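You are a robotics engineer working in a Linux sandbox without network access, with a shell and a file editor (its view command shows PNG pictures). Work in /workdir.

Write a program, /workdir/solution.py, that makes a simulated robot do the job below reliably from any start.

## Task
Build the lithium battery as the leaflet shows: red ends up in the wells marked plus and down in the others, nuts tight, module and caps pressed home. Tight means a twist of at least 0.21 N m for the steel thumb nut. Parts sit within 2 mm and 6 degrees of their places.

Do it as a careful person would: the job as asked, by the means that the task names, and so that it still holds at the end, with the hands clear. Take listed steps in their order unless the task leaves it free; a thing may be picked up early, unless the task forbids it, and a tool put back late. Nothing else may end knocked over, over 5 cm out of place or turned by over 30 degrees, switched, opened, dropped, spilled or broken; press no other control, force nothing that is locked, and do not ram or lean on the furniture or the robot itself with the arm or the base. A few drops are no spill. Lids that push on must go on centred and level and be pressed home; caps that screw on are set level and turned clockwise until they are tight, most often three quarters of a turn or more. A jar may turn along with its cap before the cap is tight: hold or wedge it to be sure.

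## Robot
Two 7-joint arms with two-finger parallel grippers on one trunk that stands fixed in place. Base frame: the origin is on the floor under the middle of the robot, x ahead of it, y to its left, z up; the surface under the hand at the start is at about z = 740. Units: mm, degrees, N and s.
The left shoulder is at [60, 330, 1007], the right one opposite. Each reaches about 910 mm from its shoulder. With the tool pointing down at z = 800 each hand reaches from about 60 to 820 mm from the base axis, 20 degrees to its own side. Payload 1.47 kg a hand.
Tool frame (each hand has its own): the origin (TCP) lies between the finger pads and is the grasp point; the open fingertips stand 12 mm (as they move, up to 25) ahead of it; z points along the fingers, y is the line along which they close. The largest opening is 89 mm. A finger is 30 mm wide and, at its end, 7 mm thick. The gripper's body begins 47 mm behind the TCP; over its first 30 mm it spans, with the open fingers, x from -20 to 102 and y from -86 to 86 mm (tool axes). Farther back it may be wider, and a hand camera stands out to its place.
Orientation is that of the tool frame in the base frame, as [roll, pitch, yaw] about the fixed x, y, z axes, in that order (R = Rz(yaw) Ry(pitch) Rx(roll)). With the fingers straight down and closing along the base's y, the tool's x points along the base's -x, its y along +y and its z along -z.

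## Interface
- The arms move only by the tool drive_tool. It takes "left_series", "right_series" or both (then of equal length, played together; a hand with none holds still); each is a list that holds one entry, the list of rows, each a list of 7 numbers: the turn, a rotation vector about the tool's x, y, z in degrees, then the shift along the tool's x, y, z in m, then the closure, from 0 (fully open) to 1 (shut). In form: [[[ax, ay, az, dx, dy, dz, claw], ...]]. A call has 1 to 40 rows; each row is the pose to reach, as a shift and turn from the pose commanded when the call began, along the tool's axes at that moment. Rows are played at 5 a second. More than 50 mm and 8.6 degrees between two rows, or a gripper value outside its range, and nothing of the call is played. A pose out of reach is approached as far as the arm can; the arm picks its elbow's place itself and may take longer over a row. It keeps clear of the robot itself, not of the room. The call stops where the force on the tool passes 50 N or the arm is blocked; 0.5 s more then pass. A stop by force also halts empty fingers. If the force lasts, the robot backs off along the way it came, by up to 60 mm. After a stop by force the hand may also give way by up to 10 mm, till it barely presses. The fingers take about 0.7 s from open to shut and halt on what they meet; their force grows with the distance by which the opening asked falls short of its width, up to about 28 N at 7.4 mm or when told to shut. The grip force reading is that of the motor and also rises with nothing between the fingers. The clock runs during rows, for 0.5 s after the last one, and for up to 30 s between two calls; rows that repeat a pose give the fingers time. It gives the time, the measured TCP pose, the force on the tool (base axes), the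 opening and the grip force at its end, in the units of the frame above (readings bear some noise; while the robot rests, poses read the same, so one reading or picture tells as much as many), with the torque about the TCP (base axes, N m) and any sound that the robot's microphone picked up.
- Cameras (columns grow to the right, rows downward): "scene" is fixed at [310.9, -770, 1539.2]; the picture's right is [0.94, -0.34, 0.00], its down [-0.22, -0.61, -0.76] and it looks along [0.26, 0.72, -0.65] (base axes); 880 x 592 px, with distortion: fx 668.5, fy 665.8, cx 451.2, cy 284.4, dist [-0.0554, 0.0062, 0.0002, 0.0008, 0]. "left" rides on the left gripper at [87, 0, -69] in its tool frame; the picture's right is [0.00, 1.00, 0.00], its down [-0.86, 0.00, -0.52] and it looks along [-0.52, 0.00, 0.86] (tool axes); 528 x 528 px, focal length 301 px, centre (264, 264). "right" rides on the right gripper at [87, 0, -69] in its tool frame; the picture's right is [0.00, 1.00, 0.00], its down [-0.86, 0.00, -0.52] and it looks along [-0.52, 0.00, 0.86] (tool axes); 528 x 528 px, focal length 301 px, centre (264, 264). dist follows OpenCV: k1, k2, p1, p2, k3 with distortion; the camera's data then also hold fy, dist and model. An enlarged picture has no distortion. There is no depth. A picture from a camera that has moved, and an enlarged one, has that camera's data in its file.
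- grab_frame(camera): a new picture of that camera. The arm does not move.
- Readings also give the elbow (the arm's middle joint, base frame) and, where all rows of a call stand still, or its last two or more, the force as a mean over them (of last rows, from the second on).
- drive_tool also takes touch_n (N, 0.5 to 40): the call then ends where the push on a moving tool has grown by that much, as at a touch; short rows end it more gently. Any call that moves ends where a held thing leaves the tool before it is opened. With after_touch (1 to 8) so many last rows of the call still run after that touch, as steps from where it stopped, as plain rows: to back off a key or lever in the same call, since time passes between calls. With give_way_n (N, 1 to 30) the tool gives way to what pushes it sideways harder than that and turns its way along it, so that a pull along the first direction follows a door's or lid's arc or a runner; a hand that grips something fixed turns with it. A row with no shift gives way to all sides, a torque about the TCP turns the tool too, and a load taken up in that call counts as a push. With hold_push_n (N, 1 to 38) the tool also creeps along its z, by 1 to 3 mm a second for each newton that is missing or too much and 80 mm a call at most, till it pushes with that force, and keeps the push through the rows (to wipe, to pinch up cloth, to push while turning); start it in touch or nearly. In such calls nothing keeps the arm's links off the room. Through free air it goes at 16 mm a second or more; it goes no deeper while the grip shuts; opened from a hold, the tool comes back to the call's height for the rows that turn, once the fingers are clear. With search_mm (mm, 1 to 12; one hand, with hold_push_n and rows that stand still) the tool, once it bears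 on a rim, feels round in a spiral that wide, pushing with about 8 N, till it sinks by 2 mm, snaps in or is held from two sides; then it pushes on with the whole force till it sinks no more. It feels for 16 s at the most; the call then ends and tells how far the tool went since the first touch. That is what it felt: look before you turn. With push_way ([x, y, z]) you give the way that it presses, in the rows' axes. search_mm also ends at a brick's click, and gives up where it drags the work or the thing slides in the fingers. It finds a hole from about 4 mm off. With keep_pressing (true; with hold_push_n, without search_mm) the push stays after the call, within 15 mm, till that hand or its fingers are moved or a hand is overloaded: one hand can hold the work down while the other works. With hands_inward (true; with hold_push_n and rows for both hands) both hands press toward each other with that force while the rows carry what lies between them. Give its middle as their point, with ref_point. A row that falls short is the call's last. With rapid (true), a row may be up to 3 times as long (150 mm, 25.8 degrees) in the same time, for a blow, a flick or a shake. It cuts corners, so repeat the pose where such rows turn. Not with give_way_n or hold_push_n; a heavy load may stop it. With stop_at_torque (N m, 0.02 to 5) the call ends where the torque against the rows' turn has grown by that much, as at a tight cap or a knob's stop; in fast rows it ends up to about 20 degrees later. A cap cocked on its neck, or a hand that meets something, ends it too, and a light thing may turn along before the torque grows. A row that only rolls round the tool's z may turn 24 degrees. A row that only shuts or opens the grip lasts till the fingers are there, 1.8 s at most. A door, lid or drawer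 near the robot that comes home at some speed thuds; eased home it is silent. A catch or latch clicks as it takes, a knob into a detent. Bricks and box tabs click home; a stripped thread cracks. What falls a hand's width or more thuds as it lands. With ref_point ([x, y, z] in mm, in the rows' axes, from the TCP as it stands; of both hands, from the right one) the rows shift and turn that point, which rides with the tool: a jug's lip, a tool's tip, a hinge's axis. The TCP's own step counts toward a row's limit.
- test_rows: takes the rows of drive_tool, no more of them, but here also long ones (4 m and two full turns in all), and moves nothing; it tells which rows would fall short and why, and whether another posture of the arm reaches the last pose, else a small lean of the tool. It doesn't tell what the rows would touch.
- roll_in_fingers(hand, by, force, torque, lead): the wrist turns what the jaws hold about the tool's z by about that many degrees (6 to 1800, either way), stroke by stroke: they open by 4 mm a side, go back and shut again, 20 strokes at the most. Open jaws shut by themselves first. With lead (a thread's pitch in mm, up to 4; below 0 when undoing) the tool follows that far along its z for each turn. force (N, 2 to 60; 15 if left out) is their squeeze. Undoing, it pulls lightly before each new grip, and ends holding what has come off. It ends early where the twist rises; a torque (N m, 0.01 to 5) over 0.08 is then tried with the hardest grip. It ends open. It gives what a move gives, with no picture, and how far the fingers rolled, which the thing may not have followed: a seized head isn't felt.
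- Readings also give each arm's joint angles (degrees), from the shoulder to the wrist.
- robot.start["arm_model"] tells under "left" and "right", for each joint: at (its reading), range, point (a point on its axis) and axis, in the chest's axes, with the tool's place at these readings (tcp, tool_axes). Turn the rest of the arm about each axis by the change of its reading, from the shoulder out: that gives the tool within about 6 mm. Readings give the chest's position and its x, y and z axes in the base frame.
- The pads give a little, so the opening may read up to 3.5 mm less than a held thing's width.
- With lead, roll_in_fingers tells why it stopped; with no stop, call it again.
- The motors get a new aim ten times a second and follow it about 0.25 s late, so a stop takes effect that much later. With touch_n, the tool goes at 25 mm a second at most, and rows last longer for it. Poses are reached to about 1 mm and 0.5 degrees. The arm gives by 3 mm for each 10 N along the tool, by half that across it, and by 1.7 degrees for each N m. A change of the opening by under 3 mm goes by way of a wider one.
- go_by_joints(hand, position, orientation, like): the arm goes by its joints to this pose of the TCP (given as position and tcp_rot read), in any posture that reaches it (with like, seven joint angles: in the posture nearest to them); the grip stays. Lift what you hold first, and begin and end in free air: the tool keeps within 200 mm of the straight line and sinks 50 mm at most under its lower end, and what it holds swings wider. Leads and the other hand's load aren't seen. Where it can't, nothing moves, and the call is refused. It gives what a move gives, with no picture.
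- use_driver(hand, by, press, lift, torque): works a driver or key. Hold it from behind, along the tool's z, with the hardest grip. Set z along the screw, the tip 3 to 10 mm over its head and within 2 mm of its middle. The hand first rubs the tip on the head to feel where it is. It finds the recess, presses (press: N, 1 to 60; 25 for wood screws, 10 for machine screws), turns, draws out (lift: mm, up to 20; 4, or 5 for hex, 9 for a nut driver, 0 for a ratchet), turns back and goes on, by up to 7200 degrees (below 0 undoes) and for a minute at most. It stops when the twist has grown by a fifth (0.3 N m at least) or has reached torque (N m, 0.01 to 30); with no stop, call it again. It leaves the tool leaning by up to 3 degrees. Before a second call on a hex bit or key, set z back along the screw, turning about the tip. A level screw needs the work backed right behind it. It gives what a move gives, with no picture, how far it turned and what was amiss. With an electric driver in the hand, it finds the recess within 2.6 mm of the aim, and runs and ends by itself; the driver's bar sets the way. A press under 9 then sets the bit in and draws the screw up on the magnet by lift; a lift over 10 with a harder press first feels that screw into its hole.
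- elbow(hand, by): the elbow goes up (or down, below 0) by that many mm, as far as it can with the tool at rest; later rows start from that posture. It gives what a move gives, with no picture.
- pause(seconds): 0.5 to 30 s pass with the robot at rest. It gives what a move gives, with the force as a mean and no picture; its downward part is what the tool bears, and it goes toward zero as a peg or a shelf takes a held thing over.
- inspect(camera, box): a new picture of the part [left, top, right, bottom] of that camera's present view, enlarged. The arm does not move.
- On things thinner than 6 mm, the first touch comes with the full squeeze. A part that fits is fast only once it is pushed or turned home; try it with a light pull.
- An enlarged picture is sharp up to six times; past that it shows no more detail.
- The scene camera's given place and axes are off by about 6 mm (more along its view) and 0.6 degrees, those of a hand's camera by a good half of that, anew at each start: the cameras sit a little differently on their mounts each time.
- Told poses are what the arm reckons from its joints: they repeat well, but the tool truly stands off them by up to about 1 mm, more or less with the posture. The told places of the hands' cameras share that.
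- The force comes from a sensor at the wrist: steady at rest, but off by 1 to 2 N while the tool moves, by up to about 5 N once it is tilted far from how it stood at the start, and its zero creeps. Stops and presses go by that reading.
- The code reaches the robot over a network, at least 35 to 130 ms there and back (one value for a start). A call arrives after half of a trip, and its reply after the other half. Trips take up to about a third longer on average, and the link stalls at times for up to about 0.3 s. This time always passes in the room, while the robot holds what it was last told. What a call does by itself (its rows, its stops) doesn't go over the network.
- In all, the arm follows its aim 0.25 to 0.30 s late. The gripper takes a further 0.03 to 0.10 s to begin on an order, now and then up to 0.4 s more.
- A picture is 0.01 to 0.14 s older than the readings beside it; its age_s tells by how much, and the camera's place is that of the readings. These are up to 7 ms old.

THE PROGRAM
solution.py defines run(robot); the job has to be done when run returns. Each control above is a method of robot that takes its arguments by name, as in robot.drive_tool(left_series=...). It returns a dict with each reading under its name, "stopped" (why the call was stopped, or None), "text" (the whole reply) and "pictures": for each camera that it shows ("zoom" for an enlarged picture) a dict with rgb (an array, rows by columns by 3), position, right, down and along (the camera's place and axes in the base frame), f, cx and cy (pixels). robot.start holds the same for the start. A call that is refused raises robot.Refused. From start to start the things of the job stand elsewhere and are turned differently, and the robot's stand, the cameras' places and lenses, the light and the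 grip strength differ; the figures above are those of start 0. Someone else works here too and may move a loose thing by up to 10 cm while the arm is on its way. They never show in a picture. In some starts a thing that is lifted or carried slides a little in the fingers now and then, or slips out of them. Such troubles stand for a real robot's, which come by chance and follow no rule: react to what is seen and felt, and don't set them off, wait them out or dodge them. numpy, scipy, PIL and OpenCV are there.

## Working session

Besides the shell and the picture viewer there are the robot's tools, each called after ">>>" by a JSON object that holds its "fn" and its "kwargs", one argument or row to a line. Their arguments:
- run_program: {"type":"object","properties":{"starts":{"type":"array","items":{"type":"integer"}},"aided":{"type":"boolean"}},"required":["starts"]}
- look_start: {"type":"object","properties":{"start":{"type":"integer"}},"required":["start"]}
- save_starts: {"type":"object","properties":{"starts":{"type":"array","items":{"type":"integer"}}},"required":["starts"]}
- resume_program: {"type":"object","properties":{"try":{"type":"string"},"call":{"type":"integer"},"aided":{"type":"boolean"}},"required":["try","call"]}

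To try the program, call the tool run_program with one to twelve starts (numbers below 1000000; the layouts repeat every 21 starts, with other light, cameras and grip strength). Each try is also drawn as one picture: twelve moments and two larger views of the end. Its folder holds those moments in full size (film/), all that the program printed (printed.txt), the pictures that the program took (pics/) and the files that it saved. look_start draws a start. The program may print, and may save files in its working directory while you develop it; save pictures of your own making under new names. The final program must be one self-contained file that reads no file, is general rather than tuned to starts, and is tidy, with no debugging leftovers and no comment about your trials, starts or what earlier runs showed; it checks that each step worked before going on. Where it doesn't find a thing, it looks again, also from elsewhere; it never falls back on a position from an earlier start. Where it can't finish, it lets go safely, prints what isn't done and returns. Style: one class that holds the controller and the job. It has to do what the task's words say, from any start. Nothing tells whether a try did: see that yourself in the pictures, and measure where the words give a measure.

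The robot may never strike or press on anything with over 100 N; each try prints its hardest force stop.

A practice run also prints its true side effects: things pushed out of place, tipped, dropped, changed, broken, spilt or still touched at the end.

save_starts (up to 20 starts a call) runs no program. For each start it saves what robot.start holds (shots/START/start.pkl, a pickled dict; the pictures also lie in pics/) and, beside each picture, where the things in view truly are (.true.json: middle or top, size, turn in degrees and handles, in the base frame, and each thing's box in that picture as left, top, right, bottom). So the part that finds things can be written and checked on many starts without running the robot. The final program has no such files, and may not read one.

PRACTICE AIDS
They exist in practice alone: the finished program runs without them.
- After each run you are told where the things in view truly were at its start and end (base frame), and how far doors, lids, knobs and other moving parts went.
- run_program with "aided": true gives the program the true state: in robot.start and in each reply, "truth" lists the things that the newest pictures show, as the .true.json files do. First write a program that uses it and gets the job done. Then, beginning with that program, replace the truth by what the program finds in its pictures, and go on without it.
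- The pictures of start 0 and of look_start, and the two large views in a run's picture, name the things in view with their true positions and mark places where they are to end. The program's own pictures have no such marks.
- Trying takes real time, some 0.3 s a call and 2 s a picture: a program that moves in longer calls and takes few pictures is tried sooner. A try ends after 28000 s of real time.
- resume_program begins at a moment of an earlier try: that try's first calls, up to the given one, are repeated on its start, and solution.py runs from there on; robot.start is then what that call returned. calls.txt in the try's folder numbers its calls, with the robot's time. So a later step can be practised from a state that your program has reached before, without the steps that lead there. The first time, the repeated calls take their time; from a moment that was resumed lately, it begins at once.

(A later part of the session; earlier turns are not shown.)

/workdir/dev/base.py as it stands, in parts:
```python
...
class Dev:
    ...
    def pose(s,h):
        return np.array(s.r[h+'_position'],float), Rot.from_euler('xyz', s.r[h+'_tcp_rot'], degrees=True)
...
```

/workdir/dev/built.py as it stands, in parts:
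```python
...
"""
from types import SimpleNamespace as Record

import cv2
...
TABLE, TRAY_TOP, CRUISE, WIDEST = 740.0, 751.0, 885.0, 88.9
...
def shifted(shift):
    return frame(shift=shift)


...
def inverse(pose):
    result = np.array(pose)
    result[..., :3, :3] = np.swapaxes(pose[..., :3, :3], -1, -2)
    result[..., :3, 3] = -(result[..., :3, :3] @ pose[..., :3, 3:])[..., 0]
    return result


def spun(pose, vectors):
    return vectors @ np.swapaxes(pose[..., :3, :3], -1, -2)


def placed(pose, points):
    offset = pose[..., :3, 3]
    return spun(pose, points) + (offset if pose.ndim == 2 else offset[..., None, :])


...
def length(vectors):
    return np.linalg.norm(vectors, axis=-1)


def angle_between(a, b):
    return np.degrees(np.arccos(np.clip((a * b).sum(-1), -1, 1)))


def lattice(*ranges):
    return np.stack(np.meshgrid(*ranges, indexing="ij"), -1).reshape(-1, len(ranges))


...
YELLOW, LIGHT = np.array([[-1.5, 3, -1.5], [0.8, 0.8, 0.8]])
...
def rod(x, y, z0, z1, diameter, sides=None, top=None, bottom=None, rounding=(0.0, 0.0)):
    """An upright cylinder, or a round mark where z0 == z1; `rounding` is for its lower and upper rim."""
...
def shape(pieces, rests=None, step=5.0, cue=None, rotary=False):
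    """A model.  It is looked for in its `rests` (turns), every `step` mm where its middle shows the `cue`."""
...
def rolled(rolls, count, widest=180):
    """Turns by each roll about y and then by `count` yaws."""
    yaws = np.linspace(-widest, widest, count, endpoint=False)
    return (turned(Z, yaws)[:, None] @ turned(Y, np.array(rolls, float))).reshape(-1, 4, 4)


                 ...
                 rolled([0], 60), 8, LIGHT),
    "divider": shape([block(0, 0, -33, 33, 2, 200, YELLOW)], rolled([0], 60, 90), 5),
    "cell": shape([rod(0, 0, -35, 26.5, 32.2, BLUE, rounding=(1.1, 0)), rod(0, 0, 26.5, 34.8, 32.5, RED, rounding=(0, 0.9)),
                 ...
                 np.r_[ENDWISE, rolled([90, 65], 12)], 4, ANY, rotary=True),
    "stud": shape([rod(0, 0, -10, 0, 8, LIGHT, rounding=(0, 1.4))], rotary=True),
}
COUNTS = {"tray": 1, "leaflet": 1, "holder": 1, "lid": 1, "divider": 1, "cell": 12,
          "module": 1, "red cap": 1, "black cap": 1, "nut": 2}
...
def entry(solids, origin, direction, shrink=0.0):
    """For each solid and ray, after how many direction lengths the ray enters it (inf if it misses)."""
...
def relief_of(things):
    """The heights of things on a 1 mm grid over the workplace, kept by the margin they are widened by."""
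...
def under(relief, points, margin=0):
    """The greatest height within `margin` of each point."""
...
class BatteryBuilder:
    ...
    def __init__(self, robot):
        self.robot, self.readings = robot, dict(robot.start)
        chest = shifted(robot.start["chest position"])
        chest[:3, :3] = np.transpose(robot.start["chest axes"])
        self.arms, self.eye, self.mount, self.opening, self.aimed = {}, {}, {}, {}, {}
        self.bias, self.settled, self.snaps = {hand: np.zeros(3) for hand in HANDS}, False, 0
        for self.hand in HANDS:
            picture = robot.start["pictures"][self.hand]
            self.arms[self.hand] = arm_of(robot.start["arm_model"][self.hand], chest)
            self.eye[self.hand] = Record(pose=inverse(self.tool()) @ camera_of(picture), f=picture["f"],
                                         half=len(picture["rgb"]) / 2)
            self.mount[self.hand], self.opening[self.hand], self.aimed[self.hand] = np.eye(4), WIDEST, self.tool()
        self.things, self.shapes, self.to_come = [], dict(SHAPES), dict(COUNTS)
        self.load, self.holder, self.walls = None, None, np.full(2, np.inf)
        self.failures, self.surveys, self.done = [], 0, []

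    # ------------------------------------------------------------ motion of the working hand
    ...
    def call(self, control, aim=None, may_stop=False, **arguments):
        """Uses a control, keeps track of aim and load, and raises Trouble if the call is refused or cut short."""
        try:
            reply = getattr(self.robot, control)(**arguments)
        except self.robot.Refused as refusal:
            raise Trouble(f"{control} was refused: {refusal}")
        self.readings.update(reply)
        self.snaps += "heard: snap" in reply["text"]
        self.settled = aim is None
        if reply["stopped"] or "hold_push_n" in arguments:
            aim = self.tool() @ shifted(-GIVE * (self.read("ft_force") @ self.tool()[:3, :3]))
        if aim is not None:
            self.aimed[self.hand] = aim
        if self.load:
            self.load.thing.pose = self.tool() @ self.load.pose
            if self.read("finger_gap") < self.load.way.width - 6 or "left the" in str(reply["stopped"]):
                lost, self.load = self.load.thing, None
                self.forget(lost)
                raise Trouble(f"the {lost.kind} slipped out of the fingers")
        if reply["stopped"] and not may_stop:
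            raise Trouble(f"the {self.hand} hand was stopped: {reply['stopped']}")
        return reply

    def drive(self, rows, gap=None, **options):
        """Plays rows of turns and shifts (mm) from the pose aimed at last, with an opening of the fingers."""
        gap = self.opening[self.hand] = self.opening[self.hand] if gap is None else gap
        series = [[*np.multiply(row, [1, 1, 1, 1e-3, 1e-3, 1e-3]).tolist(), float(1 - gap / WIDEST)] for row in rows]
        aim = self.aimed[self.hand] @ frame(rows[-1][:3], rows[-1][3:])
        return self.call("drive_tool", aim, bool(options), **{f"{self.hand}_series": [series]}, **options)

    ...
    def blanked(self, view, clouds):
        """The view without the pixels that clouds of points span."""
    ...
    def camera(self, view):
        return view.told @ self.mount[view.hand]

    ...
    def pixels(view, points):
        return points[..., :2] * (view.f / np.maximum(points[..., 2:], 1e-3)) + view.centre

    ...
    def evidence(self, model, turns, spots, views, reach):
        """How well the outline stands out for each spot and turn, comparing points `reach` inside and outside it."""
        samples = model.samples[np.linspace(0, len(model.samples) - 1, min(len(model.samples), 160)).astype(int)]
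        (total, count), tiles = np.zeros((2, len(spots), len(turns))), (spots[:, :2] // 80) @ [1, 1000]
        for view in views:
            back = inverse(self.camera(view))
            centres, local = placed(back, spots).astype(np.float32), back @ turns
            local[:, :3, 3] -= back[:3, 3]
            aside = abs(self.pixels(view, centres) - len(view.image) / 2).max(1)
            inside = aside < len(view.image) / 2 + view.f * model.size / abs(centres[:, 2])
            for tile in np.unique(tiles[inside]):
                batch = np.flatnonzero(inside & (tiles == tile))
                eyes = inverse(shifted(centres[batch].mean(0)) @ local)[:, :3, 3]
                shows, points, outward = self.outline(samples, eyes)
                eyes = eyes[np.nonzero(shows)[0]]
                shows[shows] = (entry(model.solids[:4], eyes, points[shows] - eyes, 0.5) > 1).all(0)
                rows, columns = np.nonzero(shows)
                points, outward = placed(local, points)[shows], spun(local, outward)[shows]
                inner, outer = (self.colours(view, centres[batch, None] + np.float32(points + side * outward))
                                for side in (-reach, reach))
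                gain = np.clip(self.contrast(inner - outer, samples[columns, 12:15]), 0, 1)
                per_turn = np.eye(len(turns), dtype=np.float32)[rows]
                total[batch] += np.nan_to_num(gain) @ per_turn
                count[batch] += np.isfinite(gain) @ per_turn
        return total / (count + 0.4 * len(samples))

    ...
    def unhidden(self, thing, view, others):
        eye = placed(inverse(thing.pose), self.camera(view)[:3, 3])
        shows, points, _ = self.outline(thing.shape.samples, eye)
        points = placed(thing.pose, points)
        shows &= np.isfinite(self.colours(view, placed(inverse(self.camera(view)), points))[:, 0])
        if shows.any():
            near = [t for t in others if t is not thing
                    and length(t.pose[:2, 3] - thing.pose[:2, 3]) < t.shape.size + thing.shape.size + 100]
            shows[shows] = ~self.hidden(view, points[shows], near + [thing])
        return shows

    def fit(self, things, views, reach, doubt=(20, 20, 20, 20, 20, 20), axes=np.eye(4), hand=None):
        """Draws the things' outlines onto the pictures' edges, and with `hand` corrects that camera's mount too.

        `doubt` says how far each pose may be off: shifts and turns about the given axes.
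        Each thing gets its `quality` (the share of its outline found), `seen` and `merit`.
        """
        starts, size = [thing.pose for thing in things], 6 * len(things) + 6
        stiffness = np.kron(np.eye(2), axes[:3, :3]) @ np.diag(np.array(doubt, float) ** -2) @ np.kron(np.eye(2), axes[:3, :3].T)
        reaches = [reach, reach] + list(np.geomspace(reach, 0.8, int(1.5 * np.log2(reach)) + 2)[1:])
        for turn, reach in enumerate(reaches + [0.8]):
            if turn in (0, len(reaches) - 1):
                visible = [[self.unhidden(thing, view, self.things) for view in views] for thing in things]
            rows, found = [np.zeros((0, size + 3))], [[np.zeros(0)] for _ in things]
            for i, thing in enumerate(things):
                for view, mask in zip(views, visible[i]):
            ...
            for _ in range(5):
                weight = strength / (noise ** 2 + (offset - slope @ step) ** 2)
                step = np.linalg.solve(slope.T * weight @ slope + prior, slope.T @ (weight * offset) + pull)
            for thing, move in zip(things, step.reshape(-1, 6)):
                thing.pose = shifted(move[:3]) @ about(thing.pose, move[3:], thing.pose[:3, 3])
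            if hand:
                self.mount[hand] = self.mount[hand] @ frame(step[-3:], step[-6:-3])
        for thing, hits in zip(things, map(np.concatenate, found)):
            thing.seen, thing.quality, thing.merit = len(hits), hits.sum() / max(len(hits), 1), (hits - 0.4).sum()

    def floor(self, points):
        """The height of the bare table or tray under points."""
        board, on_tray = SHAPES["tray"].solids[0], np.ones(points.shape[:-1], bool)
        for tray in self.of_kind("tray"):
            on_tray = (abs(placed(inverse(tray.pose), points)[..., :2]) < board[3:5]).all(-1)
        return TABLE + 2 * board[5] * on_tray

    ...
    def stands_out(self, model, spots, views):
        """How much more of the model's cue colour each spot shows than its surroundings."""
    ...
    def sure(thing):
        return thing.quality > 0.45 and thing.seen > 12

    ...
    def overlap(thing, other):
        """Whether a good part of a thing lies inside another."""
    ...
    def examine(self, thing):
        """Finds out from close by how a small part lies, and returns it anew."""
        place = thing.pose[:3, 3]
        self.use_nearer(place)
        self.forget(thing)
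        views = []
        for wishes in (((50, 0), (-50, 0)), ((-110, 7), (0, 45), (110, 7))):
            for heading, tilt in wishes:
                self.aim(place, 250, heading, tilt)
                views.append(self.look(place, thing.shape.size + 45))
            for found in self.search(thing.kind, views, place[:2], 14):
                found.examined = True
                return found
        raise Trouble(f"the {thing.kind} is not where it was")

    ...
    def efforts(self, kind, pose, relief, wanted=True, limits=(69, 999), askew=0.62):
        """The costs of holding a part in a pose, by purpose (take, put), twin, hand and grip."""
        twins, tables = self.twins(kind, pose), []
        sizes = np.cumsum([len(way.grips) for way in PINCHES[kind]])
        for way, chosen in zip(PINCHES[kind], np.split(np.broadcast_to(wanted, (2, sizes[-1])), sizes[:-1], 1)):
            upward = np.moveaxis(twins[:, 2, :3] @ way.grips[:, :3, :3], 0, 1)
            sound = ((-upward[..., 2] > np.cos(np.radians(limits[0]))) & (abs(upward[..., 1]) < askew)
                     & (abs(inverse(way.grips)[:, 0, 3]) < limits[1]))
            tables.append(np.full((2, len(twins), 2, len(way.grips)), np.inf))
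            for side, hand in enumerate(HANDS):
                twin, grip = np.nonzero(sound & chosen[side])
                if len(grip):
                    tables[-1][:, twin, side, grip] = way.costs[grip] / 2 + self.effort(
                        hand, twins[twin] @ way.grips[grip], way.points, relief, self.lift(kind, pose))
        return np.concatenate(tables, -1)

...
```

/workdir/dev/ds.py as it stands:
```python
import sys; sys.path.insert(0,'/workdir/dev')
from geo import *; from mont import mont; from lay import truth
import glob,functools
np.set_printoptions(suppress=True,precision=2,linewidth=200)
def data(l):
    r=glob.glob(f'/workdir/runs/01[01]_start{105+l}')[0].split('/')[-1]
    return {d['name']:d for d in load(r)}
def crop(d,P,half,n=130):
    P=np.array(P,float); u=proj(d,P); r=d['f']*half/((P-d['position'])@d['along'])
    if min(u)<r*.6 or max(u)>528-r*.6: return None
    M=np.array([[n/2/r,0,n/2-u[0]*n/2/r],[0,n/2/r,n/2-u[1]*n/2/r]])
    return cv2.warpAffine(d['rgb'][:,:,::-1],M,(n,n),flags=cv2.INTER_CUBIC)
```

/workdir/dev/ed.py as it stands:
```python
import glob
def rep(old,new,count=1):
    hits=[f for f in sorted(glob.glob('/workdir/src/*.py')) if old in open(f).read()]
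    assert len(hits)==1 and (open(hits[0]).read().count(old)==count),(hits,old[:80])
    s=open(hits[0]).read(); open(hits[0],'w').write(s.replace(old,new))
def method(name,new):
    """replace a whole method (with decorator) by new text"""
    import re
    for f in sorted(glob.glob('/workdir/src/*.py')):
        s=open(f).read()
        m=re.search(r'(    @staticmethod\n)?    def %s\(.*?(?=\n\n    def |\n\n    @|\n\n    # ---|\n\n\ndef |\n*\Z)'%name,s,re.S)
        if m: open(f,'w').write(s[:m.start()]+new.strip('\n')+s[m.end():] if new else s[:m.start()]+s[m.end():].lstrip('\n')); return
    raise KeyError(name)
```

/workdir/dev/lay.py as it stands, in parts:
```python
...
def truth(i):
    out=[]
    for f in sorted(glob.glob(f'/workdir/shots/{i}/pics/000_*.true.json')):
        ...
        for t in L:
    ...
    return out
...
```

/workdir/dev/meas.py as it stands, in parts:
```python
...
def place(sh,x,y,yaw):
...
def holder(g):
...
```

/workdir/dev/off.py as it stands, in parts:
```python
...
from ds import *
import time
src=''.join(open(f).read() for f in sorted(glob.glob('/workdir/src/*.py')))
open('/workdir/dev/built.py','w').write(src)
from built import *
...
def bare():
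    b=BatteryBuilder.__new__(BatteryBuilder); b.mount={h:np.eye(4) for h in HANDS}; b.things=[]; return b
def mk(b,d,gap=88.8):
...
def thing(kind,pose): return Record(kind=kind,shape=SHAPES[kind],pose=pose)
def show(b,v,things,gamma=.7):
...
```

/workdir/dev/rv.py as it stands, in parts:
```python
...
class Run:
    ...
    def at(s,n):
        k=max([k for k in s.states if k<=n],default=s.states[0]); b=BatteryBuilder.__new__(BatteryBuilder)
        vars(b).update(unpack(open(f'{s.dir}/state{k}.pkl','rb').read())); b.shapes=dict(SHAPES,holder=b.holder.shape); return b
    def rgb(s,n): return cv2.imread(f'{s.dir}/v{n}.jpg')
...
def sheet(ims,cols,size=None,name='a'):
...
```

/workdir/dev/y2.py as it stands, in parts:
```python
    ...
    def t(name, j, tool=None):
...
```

```bash
cd /workdir; cp -r src dev/src_021; cd dev; python3 - <<'E'
from ed import *
rep('''from types import SimpleNamespace as Record
''','''import time
from types import SimpleNamespace as Record
''')
rep('''    "stud": shape([rod(0, 0, -10, 0, 8, LIGHT, rounding=(0, 1.4))], rotary=True),
''','')
rep('rolled([0], 60, 90), 5),','rolled([0], 60, 90), 5, YELLOW),')
rep('''        self.failures, self.surveys, self.done = [], 0, []
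''','''        self.failures, self.surveys, self.done, self.called = [], 0, [], time.monotonic()
''')
rep('''        self.readings.update(reply)
''','''        self.readings.update(reply)
        self.called = time.monotonic()
''')
rep('''    def drive(self, rows''','''    def stay_in_touch(self):
        """Keeps the link to the robot alive during long computations."""
        if time.monotonic() - self.called > 15:
            self.call("pause", seconds=0.5)

    def drive(self, rows''')
method('outline','''
    @staticmethod
    def outline(samples, eyes, slack=0):
        """For eyes in a shape's axes: which samples show or nearly so, where, and their outward directions."""
        point, tangent, normal, behind = (samples[:, i:i + 3] for i in (0, 3, 6, 9))
        sight = eyes[..., None, :] - point
        shows = ((sight * normal).sum(-1) >= -slack) & ((sight * behind).sum(-1) <= slack)
        outward = np.cross(tangent, sight)
        outward /= length(outward)[..., None] + 1e-9
        return shows, point + outward * samples[:, 15:], outward
''')
rep('shows, points, _ = self.outline(thing.shape.samples, eye)','shows, points, _ = self.outline(thing.shape.samples, eye, 8)')
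rep('''        for view in views:
            back = inverse(self.camera(view))
            centres''','''        bulk = model.solids[:4]
        for view in views:
            self.stay_in_touch()
            back = inverse(self.camera(view))
            centres''')
rep('entry(model.solids[:4], eyes','entry(bulk, eyes')
rep('''        starts, size = [thing.pose for thing in things]''','''        self.stay_in_touch()
        starts, size = [thing.pose for thing in things]''')
rep('''        twins, tables = self.twins(kind, pose), []
''','''        self.stay_in_touch()
        twins, tables = self.twins(kind, pose), []
''')
method('search','''
    def candidates(self, kind, views, centre, radius):
        """The spots near a point and the turns in which a thing may rest, and how well each pair explains the views."""
        model = self.shapes[kind]
        spots = lattice(*[c + np.arange(-r, r + 1, model.step) for c, r in zip(centre, np.resize(radius, 2))], [0.0])
        spots[:, 2] = self.floor(spots) if kind not in ("tray", "leaflet") else TABLE
        turns, weights = model.rests.copy(), 1
        turns[:, 2, 3] = -spun(turns, model.hull)[..., 2].min(1)
        known = [(thing.kind, placed(thing.pose, corners)) for thing in self.things for corners in thing.shape.corners]
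        known = [points for name, points in known if name != "tray" or points[:, 2].max() > TRAY_TOP + 8]
        views = [self.blanked(view, known) for view in views]
        if model.cue is not None:
            spots = spots[under(relief_of(self.things), spots) < spots[:, 2] + 12.5]
            cues = self.stands_out(model, spots + turns[:, 2, 3].mean() * Z, views)
            best = np.argsort(-cues)[:min(150000 // len(turns), (cues > 0.3).sum())]
            spots, weights = spots[best], np.sqrt(np.clip(cues[best, None], 1, 6))
        return spots, turns, weights * self.evidence(model, turns, spots, views, 0.7 * model.step)

    def search(self, kind, views, centre, radius, count=1):
        """Adds up to `count` things of a kind that the views show within `radius` of a point, and returns them."""
        model, trials, found = self.shapes[kind], [], []
        spots, turns, scores = self.candidates(kind, views, centre, radius)
        axes = turns[:, :3, [2] if model.rotary else [0, 2]].swapaxes(1, 2)
        while len(trials) < 16 + 2 * count and scores.max(initial=0) > 0.1:
            near = np.flatnonzero(length(spots - spots[scores.max(1).argmax()]) < 0.5 * model.size + 2 * model.step)
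            local, least, rivals = scores[near], 0.6 * scores.max(), []
            scores[near] = 0
            while len(rivals) < (6 if count < 3 else 3) and local.max() > least:
                spot, turn = np.unravel_index(local.argmax(), local.shape)
                rivals.append(self.polish(kind, shifted(spots[near[spot]]) @ turns[turn], views))
                same_place = length((spots[near] - spots[near[spot]]) * (1, 1, 9)) < 30
                local[np.ix_(same_place, angle_between(axes, axes[turn]).max(1) < 32)] = 0
            trials.append(max(rivals, key=lambda thing: thing.merit))
            if len(trials) >= (2 if model.size > 100 else 3 + 2 * count) and sum(t.quality > 0.75 for t in trials) >= count:
                break
        for trial in sorted(trials, key=lambda trial: -trial.quality * trial.seen / (trial.seen + 20)):
            if len(found) < count and self.sure(trial) and not any(self.overlap(trial, thing) for thing in self.things):
                found.append(trial)
                self.things.append(trial)
        return found
''')
E
sed -i "s/b.things=\[\]; return b/b.things=[]; b.called=np.inf; return b/" off.py
sed -i "s/b.shapes=dict(SHAPES,holder=b.holder.shape); return b/b.shapes=dict(SHAPES,holder=b.holder.shape); b.called=np.inf; return b/" rv.py
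cat > u7.py <<'E'
"""redo the first survey's searches of batch 021 offline"""
from rv import *
for s in map(int,sys.argv[1:]):
    r=Run(f'021_{s}'); b=r.at(0); ns=[n for n in sorted(r.views) if 33<=n<=60]; views=[r.view(b,n) for n in ns]; old=list(b.things); out=[]
    b.things=[t for t in old if t.kind in ('holder','lid')]; middle=b.holder.pose[:3,3]-55*X
    pol=b.polish; log=[]
    def polish(*a): t=pol(*a); log.append(t); return t
    b.polish=polish
    for kind,count in COUNTS.items():
        if kind in ('holder','lid'): continue
        offset, radius = {"tray": (-20, 130), "leaflet": (240, (90, 350))}.get(kind, (0, (270, 500)))
        log.clear(); t0=time.time(); F=b.search(kind,views,(middle+offset*X)[:2],radius,count); dt=time.time()-t0
        ref=[np.array(t['centre']) for t in truth(s) if kind in t['name'].split()[-1]] if kind in ('nut','cell','divider') else [t.pose[:3,3] for t in old if t.kind==kind]
        e=[min([length(f.pose[:3,3]-p) for p in ref],default=-1) for f in F]
        junk=[t.quality for t in log if all(length(t.pose[:3,3]-f.pose[:3,3])>t.shape.size for f in F)]
        out.append(f"{kind[:3]} {dt:.0f}s {len(F)}/{len(log)} q{min([f.quality for f in F],default=0):.2f} j{max(junk,default=0):.2f}"+(f" E{max(e):.0f}" if e and max(e)>4 else ''))
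    print(s,'|'.join(out),flush=True)
E
export OMP_NUM_THREADS=1 OPENBLAS_NUM_THREADS=1; (python3 u7.py 0 1 2 4 6 > /tmp/a.txt 2>&1 &  sleep 2; python3 u7.py 9 10 12 16 19 > /tmp/b.txt 2>&1; wait); cat /tmp/a.txt /tmp/b.txt
```

```text
0 tra 3s 1/6 q0.78 j0.00|lea 1s 1/12 q0.75 j0.00|div 6s 1/4 q0.89 j0.12|cel 11s 12/119 q0.64 j0.45|mod 12s 1/97 q0.67 j0.41|red 1s 1/14 q1.00 j0.37|bla 4s 1/30 q1.00 j0.72|nut 15s 2/120 q0.71 j0.69
1 tra 4s 1/6 q0.75 j0.00|lea 2s 1/18 q0.74 j0.00|div 6s 1/7 q0.83 j0.21|cel 10s 12/114 q0.64 j0.43|mod 7s 1/26 q0.92 j0.35|red 1s 1/16 q1.00 j0.38|bla 4s 1/30 q0.77 j0.79|nut 9s 2/42 q0.79 j0.73
2 tra 4s 1/6 q0.70 j0.00|lea 2s 1/15 q0.67 j0.00 E13|div 6s 1/5 q0.88 j0.24|cel 10s 12/112 q0.67 j0.41|mod 8s 1/30 q0.87 j0.35|red 1s 1/19 q1.00 j0.33|bla 4s 1/30 q1.00 j0.68|nut 15s 2/120 q0.62 j0.61 E19
4 tra 4s 1/6 q0.75 j0.00 E62|lea 2s 1/18 q0.73 j0.00 E11|div 6s 1/3 q0.84 j0.16|cel 10s 12/114 q0.61 j0.52|mod 7s 1/30 q0.92 j0.36|red 1s 1/16 q1.00 j0.29|bla 4s 1/30 q1.00 j0.84|nut 10s 2/42 q0.80 j0.73
6 tra 4s 1/6 q0.78 j0.00|lea 2s 1/18 q0.71 j0.00|div 6s 1/3 q0.78 j0.19|cel 10s 12/111 q0.62 j0.40|mod 9s 1/30 q0.83 j0.17|red 3s 1/61 q0.74 j0.37|bla 4s 1/30 q1.00 j0.84|nut 16s 2/120 q0.65 j0.66 E5
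9 tra 3s 1/6 q0.73 j0.00|lea 2s 1/15 q0.75 j0.16|div 6s 1/10 q0.83 j0.18|cel 10s 12/111 q0.60 j0.25|mod 8s 1/30 q0.84 j0.33|red 1s 1/15 q0.75 j0.39|bla 4s 1/30 q0.98 j0.77|nut 9s 2/42 q0.88 j0.57
10 tra 4s 1/6 q0.73 j0.00|lea 2s 1/16 q0.72 j0.00|div 6s 1/4 q0.85 j0.18|cel 11s 12/114 q0.66 j0.48|mod 7s 1/29 q0.85 j0.40|red 1s 1/17 q1.00 j0.35|bla 4s 1/30 q1.00 j0.87|nut 9s 2/42 q0.87 j0.82
12 tra 4s 1/6 q0.77 j0.00|lea 2s 1/11 q0.77 j0.00|div 6s 1/3 q0.93 j0.13|cel 10s 12/113 q0.62 j0.48|mod 7s 1/30 q0.85 j0.41|red 1s 1/16 q1.00 j0.34|bla 4s 1/30 q0.93 j0.83|nut 9s 2/42 q0.85 j0.72
16 tra 4s 1/6 q0.78 j0.00|lea 2s 1/18 q0.70 j0.00|div 6s 1/4 q0.89 j0.17|cel 11s 12/115 q0.66 j0.41|mod 8s 1/27 q0.80 j0.44|red 2s 1/26 q0.98 j0.35|bla 4s 1/30 q1.00 j0.93|nut 9s 2/42 q0.89 j0.69
19 tra 4s 1/6 q0.77 j0.00|lea 1s 1/12 q0.77 j0.00|div 6s 1/7 q0.89 j0.16|cel 12s 12/114 q0.66 j0.50|mod 8s 1/30 q0.84 j0.27|red 2s 1/16 q0.93 j0.37|bla 5s 1/30 q0.99 j0.84|nut 12s 2/66 q0.81 j0.69
```

```bash
cd /workdir/dev; cat > u8.py <<'E'
"""top trials for a kind"""
from rv import *
ims=[]
for s in map(int,sys.argv[2:]):
    kind=sys.argv[1]; r=Run(f'021_{s}'); b=r.at(0); ns=[n for n in sorted(r.views) if 33<=n<=60]; views=[r.view(b,n) for n in ns]; old=list(b.things); order=list(COUNTS)
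    b.things=[t for t in old if order.index(t.kind)<order.index(kind)]; middle=b.holder.pose[:3,3]-55*X; base=list(b.things)
    pol=b.polish; log=[]
    def polish(*a): t=pol(*a); log.append(t); return t
    b.polish=polish
    F=b.search(kind,views,middle[:2],(270,500),COUNTS[kind]); top=[]
    for t in sorted(log,key=lambda t:-t.quality*t.seen/(t.seen+20)):
        if all(length(t.pose[:3,3]-u.pose[:3,3])>20 for u in top) and len(top)<5: top.append(t)
    print(s,' | '.join(f"{t.pose[:3,3].round()} t{angle_between(t.pose[:3,2],Z):.0f} q{t.quality:.2f} n{t.seen}{' OV'*any(b.overlap(t,u) for u in base)}{' *'*any(t is f for f in F)}" for t in top), [ (np.round(t['centre']).tolist(),t['tilt']) for t in truth(s) if kind in t['name']])
    for t in top:
        best=max(views,key=lambda v:b.unhidden(t,v,base).sum()*v.f**.3); uv=b.pixels(best,placed(inverse(b.camera(best)),t.pose[:3,3]))
        b.things=base; im=np.pad(show(b,best,[t]),((60,60),(60,60),(0,0))); x,y=np.clip(uv.astype(int),0,527)+60; ims.append(im[y-50:y+50,x-50:x+50])
    ims+=[0*ims[0]]*(5-len(top))
sheet(ims,5,200,sys.argv[1][:3])
E
export OMP_NUM_THREADS=1 OPENBLAS_NUM_THREADS=1; (python3 u8.py nut 0 2 6 10 4 > /tmp/a.txt 2>&1 &  sleep 2; python3 u8.py "black cap" 1 4 10 12 16 > /tmp/b.txt 2>&1; wait); cat /tmp/a.txt /tmp/b.txt; python3 -c "
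import cv2,numpy as np
cv2.imwrite('/workdir/view/a.png',np.hstack([cv2.imread('/workdir/view/nut.png'),cv2.imread('/workdir/view/bla.png')]))"
```

```text
0 [ 702. -281.  751.] t0 q0.85 n347 * | [ 735. -380.  751.] t180 q0.71 n286 * | [492. 169. 765.] t82 q0.69 n200 OV | [ 340. -259.  750.] t65 q0.69 n174 OV | [426. 172. 764.] t65 q0.63 n235 OV [([734.0, -381.0, 751.0], 180), ([701.0, -282.0, 751.0], 0)]
2 [ 613. -467.  751.] t0 q0.90 n218 * | [ 428. -453.  751.] t0 q0.66 n198 | [630. 120. 764.] t90 q0.62 n309 OV | [379. 118. 764.] t90 q0.58 n266 OV | [ 557. -361.  764.] t90 q0.55 n393 [([417.0, -461.0, 752.0], 64), ([612.0, -467.0, 751.0], 0)]
6 [ 625. -234.  762.] t0 q0.89 n272 * | [ 268. -235.  753.] t65 q0.65 n396 * | [ 629. -313.  763.] t98 q0.66 n195 OV | [ 286. -238.  764.] t65 q0.62 n392 | [628. 114. 753.] t90 q0.58 n267 OV [([273.0, -236.0, 754.0], 90), ([625.0, -235.0, 762.0], 0)]
10 [ 413. -441.  762.] t0 q0.92 n212 * | [ 369. -289.  762.] t0 q0.87 n356 * | [421. 117. 758.] t58 q0.77 n173 OV | [679. 112. 764.] t90 q0.58 n308 OV | [ 431. -430.  762.] t180 q0.56 n240 [([371.0, -290.0, 762.0], 0), ([415.0, -442.0, 762.0], 0)]
4 [ 409. -285.  762.] t0 q0.91 n264 * | [759. -45. 751.] t0 q0.80 n401 * | [472. 168. 762.] t55 q0.70 n187 OV | [393. 142. 764.] t65 q0.57 n372 | [463. 212. 764.] t90 q0.48 n364 [([760.0, -45.0, 751.0], 0), ([410.0, -286.0, 762.0], 0)]
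1 [321. -96. 750.] t0 q1.00 n131 | [560. 159. 762.] t4 q0.76 n57 OV | [558. 219. 762.] t2 q0.83 n41 OV | [423. 169. 756.] t88 q0.77 n46 OV | [627. 230. 761.] t90 q0.55 n69 OV []
4 [ 668. -273.  761.] t0 q1.00 n152 * | [609. 160. 761.] t5 q0.90 n54 OV | [608. 220. 764.] t5 q0.90 n50 OV | [471. 170. 757.] t89 q0.84 n55 OV | [392. 149. 761.] t90 q0.59 n184 []
10 [ 485. -466.  750.] t0 q1.00 n102 * | [560. 108. 761.] t0 q0.87 n56 OV | [426. 112. 759.] t83 q0.63 n146 OV | [496. 112. 761.] t90 q0.65 n99 OV | [ 427. -437.  761.] t0 q0.55 n84 []
12 [ 615. -409.  750.] t90 q0.98 n92 | [491. 162. 759.] t86 q0.71 n105 OV | [422. 170. 757.] t91 q0.83 n42 OV | [561. 162. 761.] t0 q0.71 n60 OV []
16 [ 383. -458.  750.] t0 q1.00 n98 * | [322. 170. 757.] t89 q0.93 n42 OV | [459. 161. 760.] t175 q0.78 n80 OV | [ 309. -408.  750.] t90 q0.66 n82 | [396. 166. 761.] t90 q0.61 n89 OV []
```

View /workdir/view/a.png

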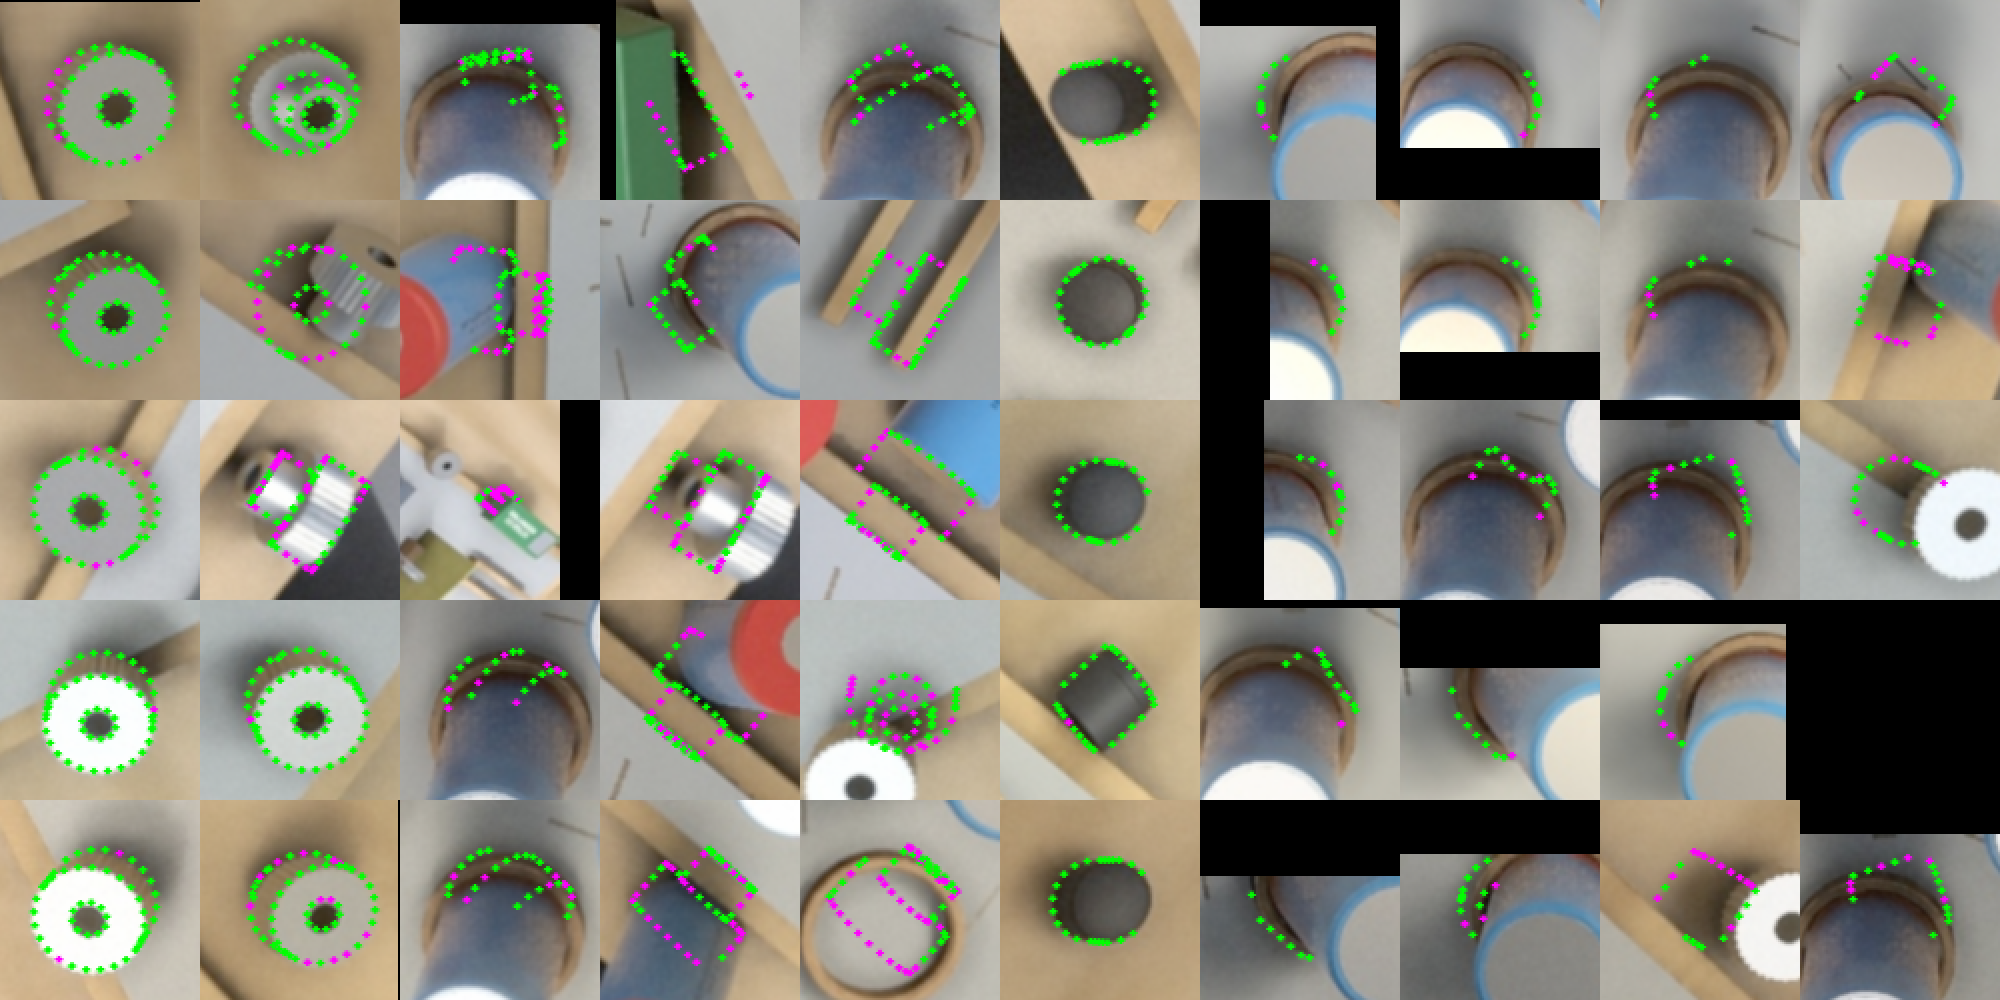

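```bash
cd /workdir/dev; python3 - <<'E'
from ed import *
rep('''            thing.seen, thing.quality, thing.merit = len(hits), hits.sum() / max(len(hits), 1), (hits - 0.4).sum()
''','''            thing.seen, thing.quality = len(hits), hits.sum() / max(len(hits), 1)
            thing.merit = thing.seen * thing.quality ** 4
''')
rep('sorted(trials, key=lambda trial: -trial.quality * trial.seen / (trial.seen + 20))','sorted(trials, key=lambda trial: -trial.merit)')
rep('sum(t.quality > 0.75 for t in trials) >= count','sum(t.quality > 0.6 for t in trials) >= count + (model.size < 30)')
E
grep -n "def restore" -A8 tune.py | cut -c1-220; cat t8.py | head -12 | cut -c1-220
export OMP_NUM_THREADS=1 OPENBLAS_NUM_THREADS=1; (python3 u7.py 0 1 2 4 6 > /tmp/a.txt 2>&1 &  sleep 2; python3 u7.py 9 10 12 16 19 > /tmp/b.txt 2>&1; wait); cat /tmp/a.txt /tmp/b.txt
```

```text
3:def restore(l):
4-    b=bare(); b.mount,T=pickle.load(open(f'/workdir/dev/st{l}.pkl','rb')); b.things=[thing(*t) for t in T]; return b
5-def tune(fn,p,cases,reaches=(6,4,3,2,1.5,1,.8,.8),refit=None):
6-    """cases: (b,pose,views); fn(p)->pieces"""
7-    p=np.array(p,float); cases=[list(c) for c in cases]
8-    def sh(p):
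9-        P=fn(p); return shape(P+[block(0,0,-500,-499,1,1)],rests=np.eye(4)[None])
10-    for reach in reaches:
11-        S=[sh(p)]+[sh(p+1e-3*e) for e in np.eye(len(p))]; A=[];B=[];W=[]
from tune import *
def surveyed(l):
    b=restore(l); b.things=[thing(*t) for t in pickle.load(open(f'/workdir/dev/sv{l}.pkl','rb'))]; return b
def overlays(b,D,t,half,n=190,k=2):
    out=[]
    for name,d in D.items():
        if name.startswith('right_zone') and 'full' not in name and crop(d,t.pose[:3,3],half*1.3) is not None:
            d=dict(d); v=mk(b,d); d['rgb']=show(b,v,[t])[:,:,::-1]; out.append((name[10],crop(d,t.pose[:3,3],half,n)))
    o={a:c for a,c in out}
    return [o.get(a,np.zeros((n,n,3),'B')) for a in '01']
if __name__=='__main__':
    ims=[]
0 tra 6s 1/6 q0.78 j0.00|lea 2s 1/12 q0.75 j0.00|div 8s 1/4 q0.89 j0.12|cel 12s 12/80 q0.64 j0.45|mod 11s 1/30 q0.67 j0.41|red 4s 1/52 q1.00 j0.42|bla 6s 1/30 q1.00 j0.72|nut 13s 2/42 q0.71 j0.63
1 tra 5s 1/6 q0.75 j0.00|lea 2s 1/12 q0.74 j0.00|div 8s 1/7 q0.83 j0.21|cel 12s 12/75 q0.64 j0.43|mod 10s 1/26 q0.92 j0.35|red 4s 1/52 q1.00 j0.38|bla 6s 1/30 q1.00 j0.79|nut 12s 2/42 q0.79 j0.73
2 tra 5s 1/6 q0.70 j0.00|lea 3s 1/12 q0.67 j0.00 E13|div 8s 1/5 q0.88 j0.24|cel 11s 12/74 q0.67 j0.41|mod 10s 1/30 q0.87 j0.35|red 4s 1/52 q1.00 j0.34|bla 6s 1/30 q1.00 j0.68|nut 12s 2/48 q0.62 j0.61 E19
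4 tra 5s 1/6 q0.75 j0.00 E62|lea 2s 1/12 q0.73 j0.00 E11|div 8s 1/3 q0.84 j0.16|cel 11s 12/75 q0.61 j0.52|mod 10s 1/30 q0.92 j0.36|red 3s 1/44 q1.00 j0.32|bla 6s 1/30 q1.00 j0.84|nut 12s 2/42 q0.80 j0.73
6 tra 5s 1/6 q0.78 j0.00|lea 2s 1/12 q0.71 j0.00|div 7s 1/3 q0.78 j0.19|cel 9s 12/72 q0.62 j0.40|mod 8s 1/30 q0.83 j0.17|red 3s 1/61 q0.99 j0.37|bla 5s 1/30 q1.00 j0.84|nut 10s 2/42 q0.62 j0.58 E16
9 tra 5s 1/6 q0.73 j0.00|lea 3s 1/12 q0.75 j0.16|div 9s 1/10 q0.83 j0.18|cel 11s 12/74 q0.60 j0.24|mod 11s 1/30 q0.84 j0.33|red 2s 1/15 q1.00 j0.39|bla 6s 1/30 q0.98 j0.77|nut 22s 2/120 q0.88 j0.62
10 tra 5s 1/6 q0.73 j0.00|lea 2s 1/10 q0.72 j0.00|div 8s 1/4 q0.85 j0.18|cel 12s 12/75 q0.66 j0.48|mod 10s 1/29 q0.85 j0.40|red 4s 1/55 q1.00 j0.36|bla 6s 1/30 q1.00 j0.87|nut 12s 2/42 q0.87 j0.82
12 tra 5s 1/6 q0.77 j0.00|lea 2s 1/11 q0.77 j0.00|div 8s 1/3 q0.93 j0.13|cel 11s 12/75 q0.62 j0.32|mod 9s 1/30 q0.85 j0.41|red 2s 1/16 q1.00 j0.34|bla 6s 1/30 q0.98 j0.83|nut 12s 2/42 q0.85 j0.72
16 tra 5s 1/6 q0.78 j0.00|lea 2s 1/12 q0.70 j0.00|div 8s 1/4 q0.89 j0.17|cel 12s 12/77 q0.66 j0.41|mod 10s 1/27 q0.86 j0.44|red 3s 1/26 q0.98 j0.35|bla 6s 1/30 q1.00 j0.93|nut 11s 2/42 q0.89 j0.69
19 tra 5s 1/6 q0.77 j0.00|lea 2s 1/12 q0.77 j0.00|div 7s 1/7 q0.89 j0.16|cel 8s 12/76 q0.66 j0.50|mod 9s 1/30 q0.84 j0.27|red 3s 1/49 q0.93 j0.38|bla 5s 1/30 q0.99 j0.84|nut 11s 2/42 q0.49 j0.69 E611
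```

```bash
cd /workdir/dev; python3 - <<'E'
from ed import *
method('search','''
    def search(self, kind, views, centre, radius, count=1):
        """Adds up to `count` things of a kind that the views show within `radius` of a point, and returns them."""
        model, trials, found = self.shapes[kind], [], []
        spots, turns, scores = self.candidates(kind, views, centre, radius)
        axes = turns[:, :3, [2] if model.rotary else [0, 2]].swapaxes(1, 2)
        for tries in range(14 + 2 * count):
            enough = tries > (1 if model.size > 100 else 2 + 2 * count) and sum(t.quality > 0.7 for t in trials) >= count
            if enough or scores.max(initial=0) < 0.1:
                break
            near = np.flatnonzero(length(spots - spots[scores.max(1).argmax()]) < 0.5 * model.size + 2 * model.step)
            local, least, rivals = scores[near], 0.6 * scores.max(), []
            scores[near] = 0
            while len(rivals) < (6 if count < 3 else 3) and local.max() > least:
                spot, turn = np.unravel_index(local.argmax(), local.shape)
                rivals.append(self.polish(kind, shifted(spots[near[spot]]) @ turns[turn], views))
                same_place = length((spots[near] - spots[near[spot]]) * (1, 1, 9)) < 30
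                local[np.ix_(same_place, angle_between(axes, axes[turn]).max(1) < 32)] = 0
            trials += sorted(filter(self.possible, rivals), key=lambda thing: thing.merit)[-1:]
        for trial in sorted(trials, key=lambda trial: -trial.merit):
            if len(found) < count and self.possible(trial):
                found.append(trial)
                self.things.append(trial)
        return found
''')
method('sure','''
    def possible(self, thing):
        return thing.quality > 0.45 and thing.seen > 12 and not any(self.overlap(thing, other) for other in self.things)
''')
rep('spots = spots[under(relief_of(self.things), spots) < spots[:, 2] + 12.5]','spots = spots[under(relief_of(self.things), spots, 6) < spots[:, 2] + 12.5]')
rep('self.search(thing.kind, views, place[:2], 14)','self.search(thing.kind, views, place[:2], 20)')
E
export OMP_NUM_THREADS=1 OPENBLAS_NUM_THREADS=1; (python3 u7.py 0 1 2 4 6 > /tmp/a.txt 2>&1 &  sleep 2; python3 u7.py 9 10 12 16 19 > /tmp/b.txt 2>&1; wait); cat /tmp/a.txt /tmp/b.txt | sed 's/tra.*|cel/cel/'; sed -i 's/b.things=\[\]; b.called/b.things=[]; b.shapes=dict(SHAPES); b.called/' off.py
```

```text
0 cel 10s 12/113 q0.64 j0.45|mod 11s 1/85 q0.67 j0.41|red 1s 1/15 q1.00 j0.37|bla 4s 1/30 q1.00 j0.52|nut 9s 2/42 q0.71 j0.71
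1 cel 10s 12/108 q0.64 j0.43|mod 7s 1/26 q0.92 j0.35|red 1s 1/15 q1.00 j0.38|bla 4s 1/30 q1.00 j0.57|nut 9s 2/42 q0.79 j0.50
2 cel 11s 12/106 q0.67 j0.41|mod 9s 1/30 q0.87 j0.35|red 2s 1/21 q1.00 j0.33|bla 4s 1/30 q1.00 j0.67|nut 15s 2/108 q0.62 j0.61 E19
4 cel 11s 12/108 q0.61 j0.52|mod 8s 1/30 q0.92 j0.36|red 2s 1/16 q1.00 j0.27|bla 4s 1/30 q1.00 j0.63|nut 10s 2/42 q0.80 j0.57
6 cel 10s 12/107 q0.62 j0.40|mod 9s 1/30 q0.83 j0.17|red 2s 1/23 q0.99 j0.33|bla 4s 1/30 q1.00 j0.63|nut 15s 2/108 q0.65 j0.62 E5
9 cel 9s 12/106 q0.60 j0.25|mod 8s 1/30 q0.84 j0.33|red 1s 1/15 q1.00 j0.39|bla 4s 1/30 q0.98 j0.65|nut 9s 2/42 q0.88 j0.56
10 cel 11s 12/108 q0.66 j0.48|mod 7s 1/28 q0.85 j0.40|red 1s 1/16 q1.00 j0.35|bla 4s 1/30 q1.00 j0.64|nut 9s 2/42 q0.87 j0.62
12 cel 11s 12/108 q0.62 j0.35|mod 8s 1/30 q0.85 j0.41|red 1s 1/16 q1.00 j0.34|bla 4s 1/30 q0.98 j0.60|nut 10s 2/42 q0.85 j0.53
16 cel 11s 12/109 q0.66 j0.41|mod 9s 1/27 q0.86 j0.44|red 3s 1/26 q0.98 j0.36|bla 4s 1/30 q1.00 j0.68|nut 9s 2/42 q0.89 j0.57
19 cel 11s 12/108 q0.66 j0.50|mod 8s 1/30 q0.84 j0.27|red 2s 1/16 q0.93 j0.36|bla 5s 1/30 q0.99 j0.60|nut 10s 2/42 q0.81 j0.64
```

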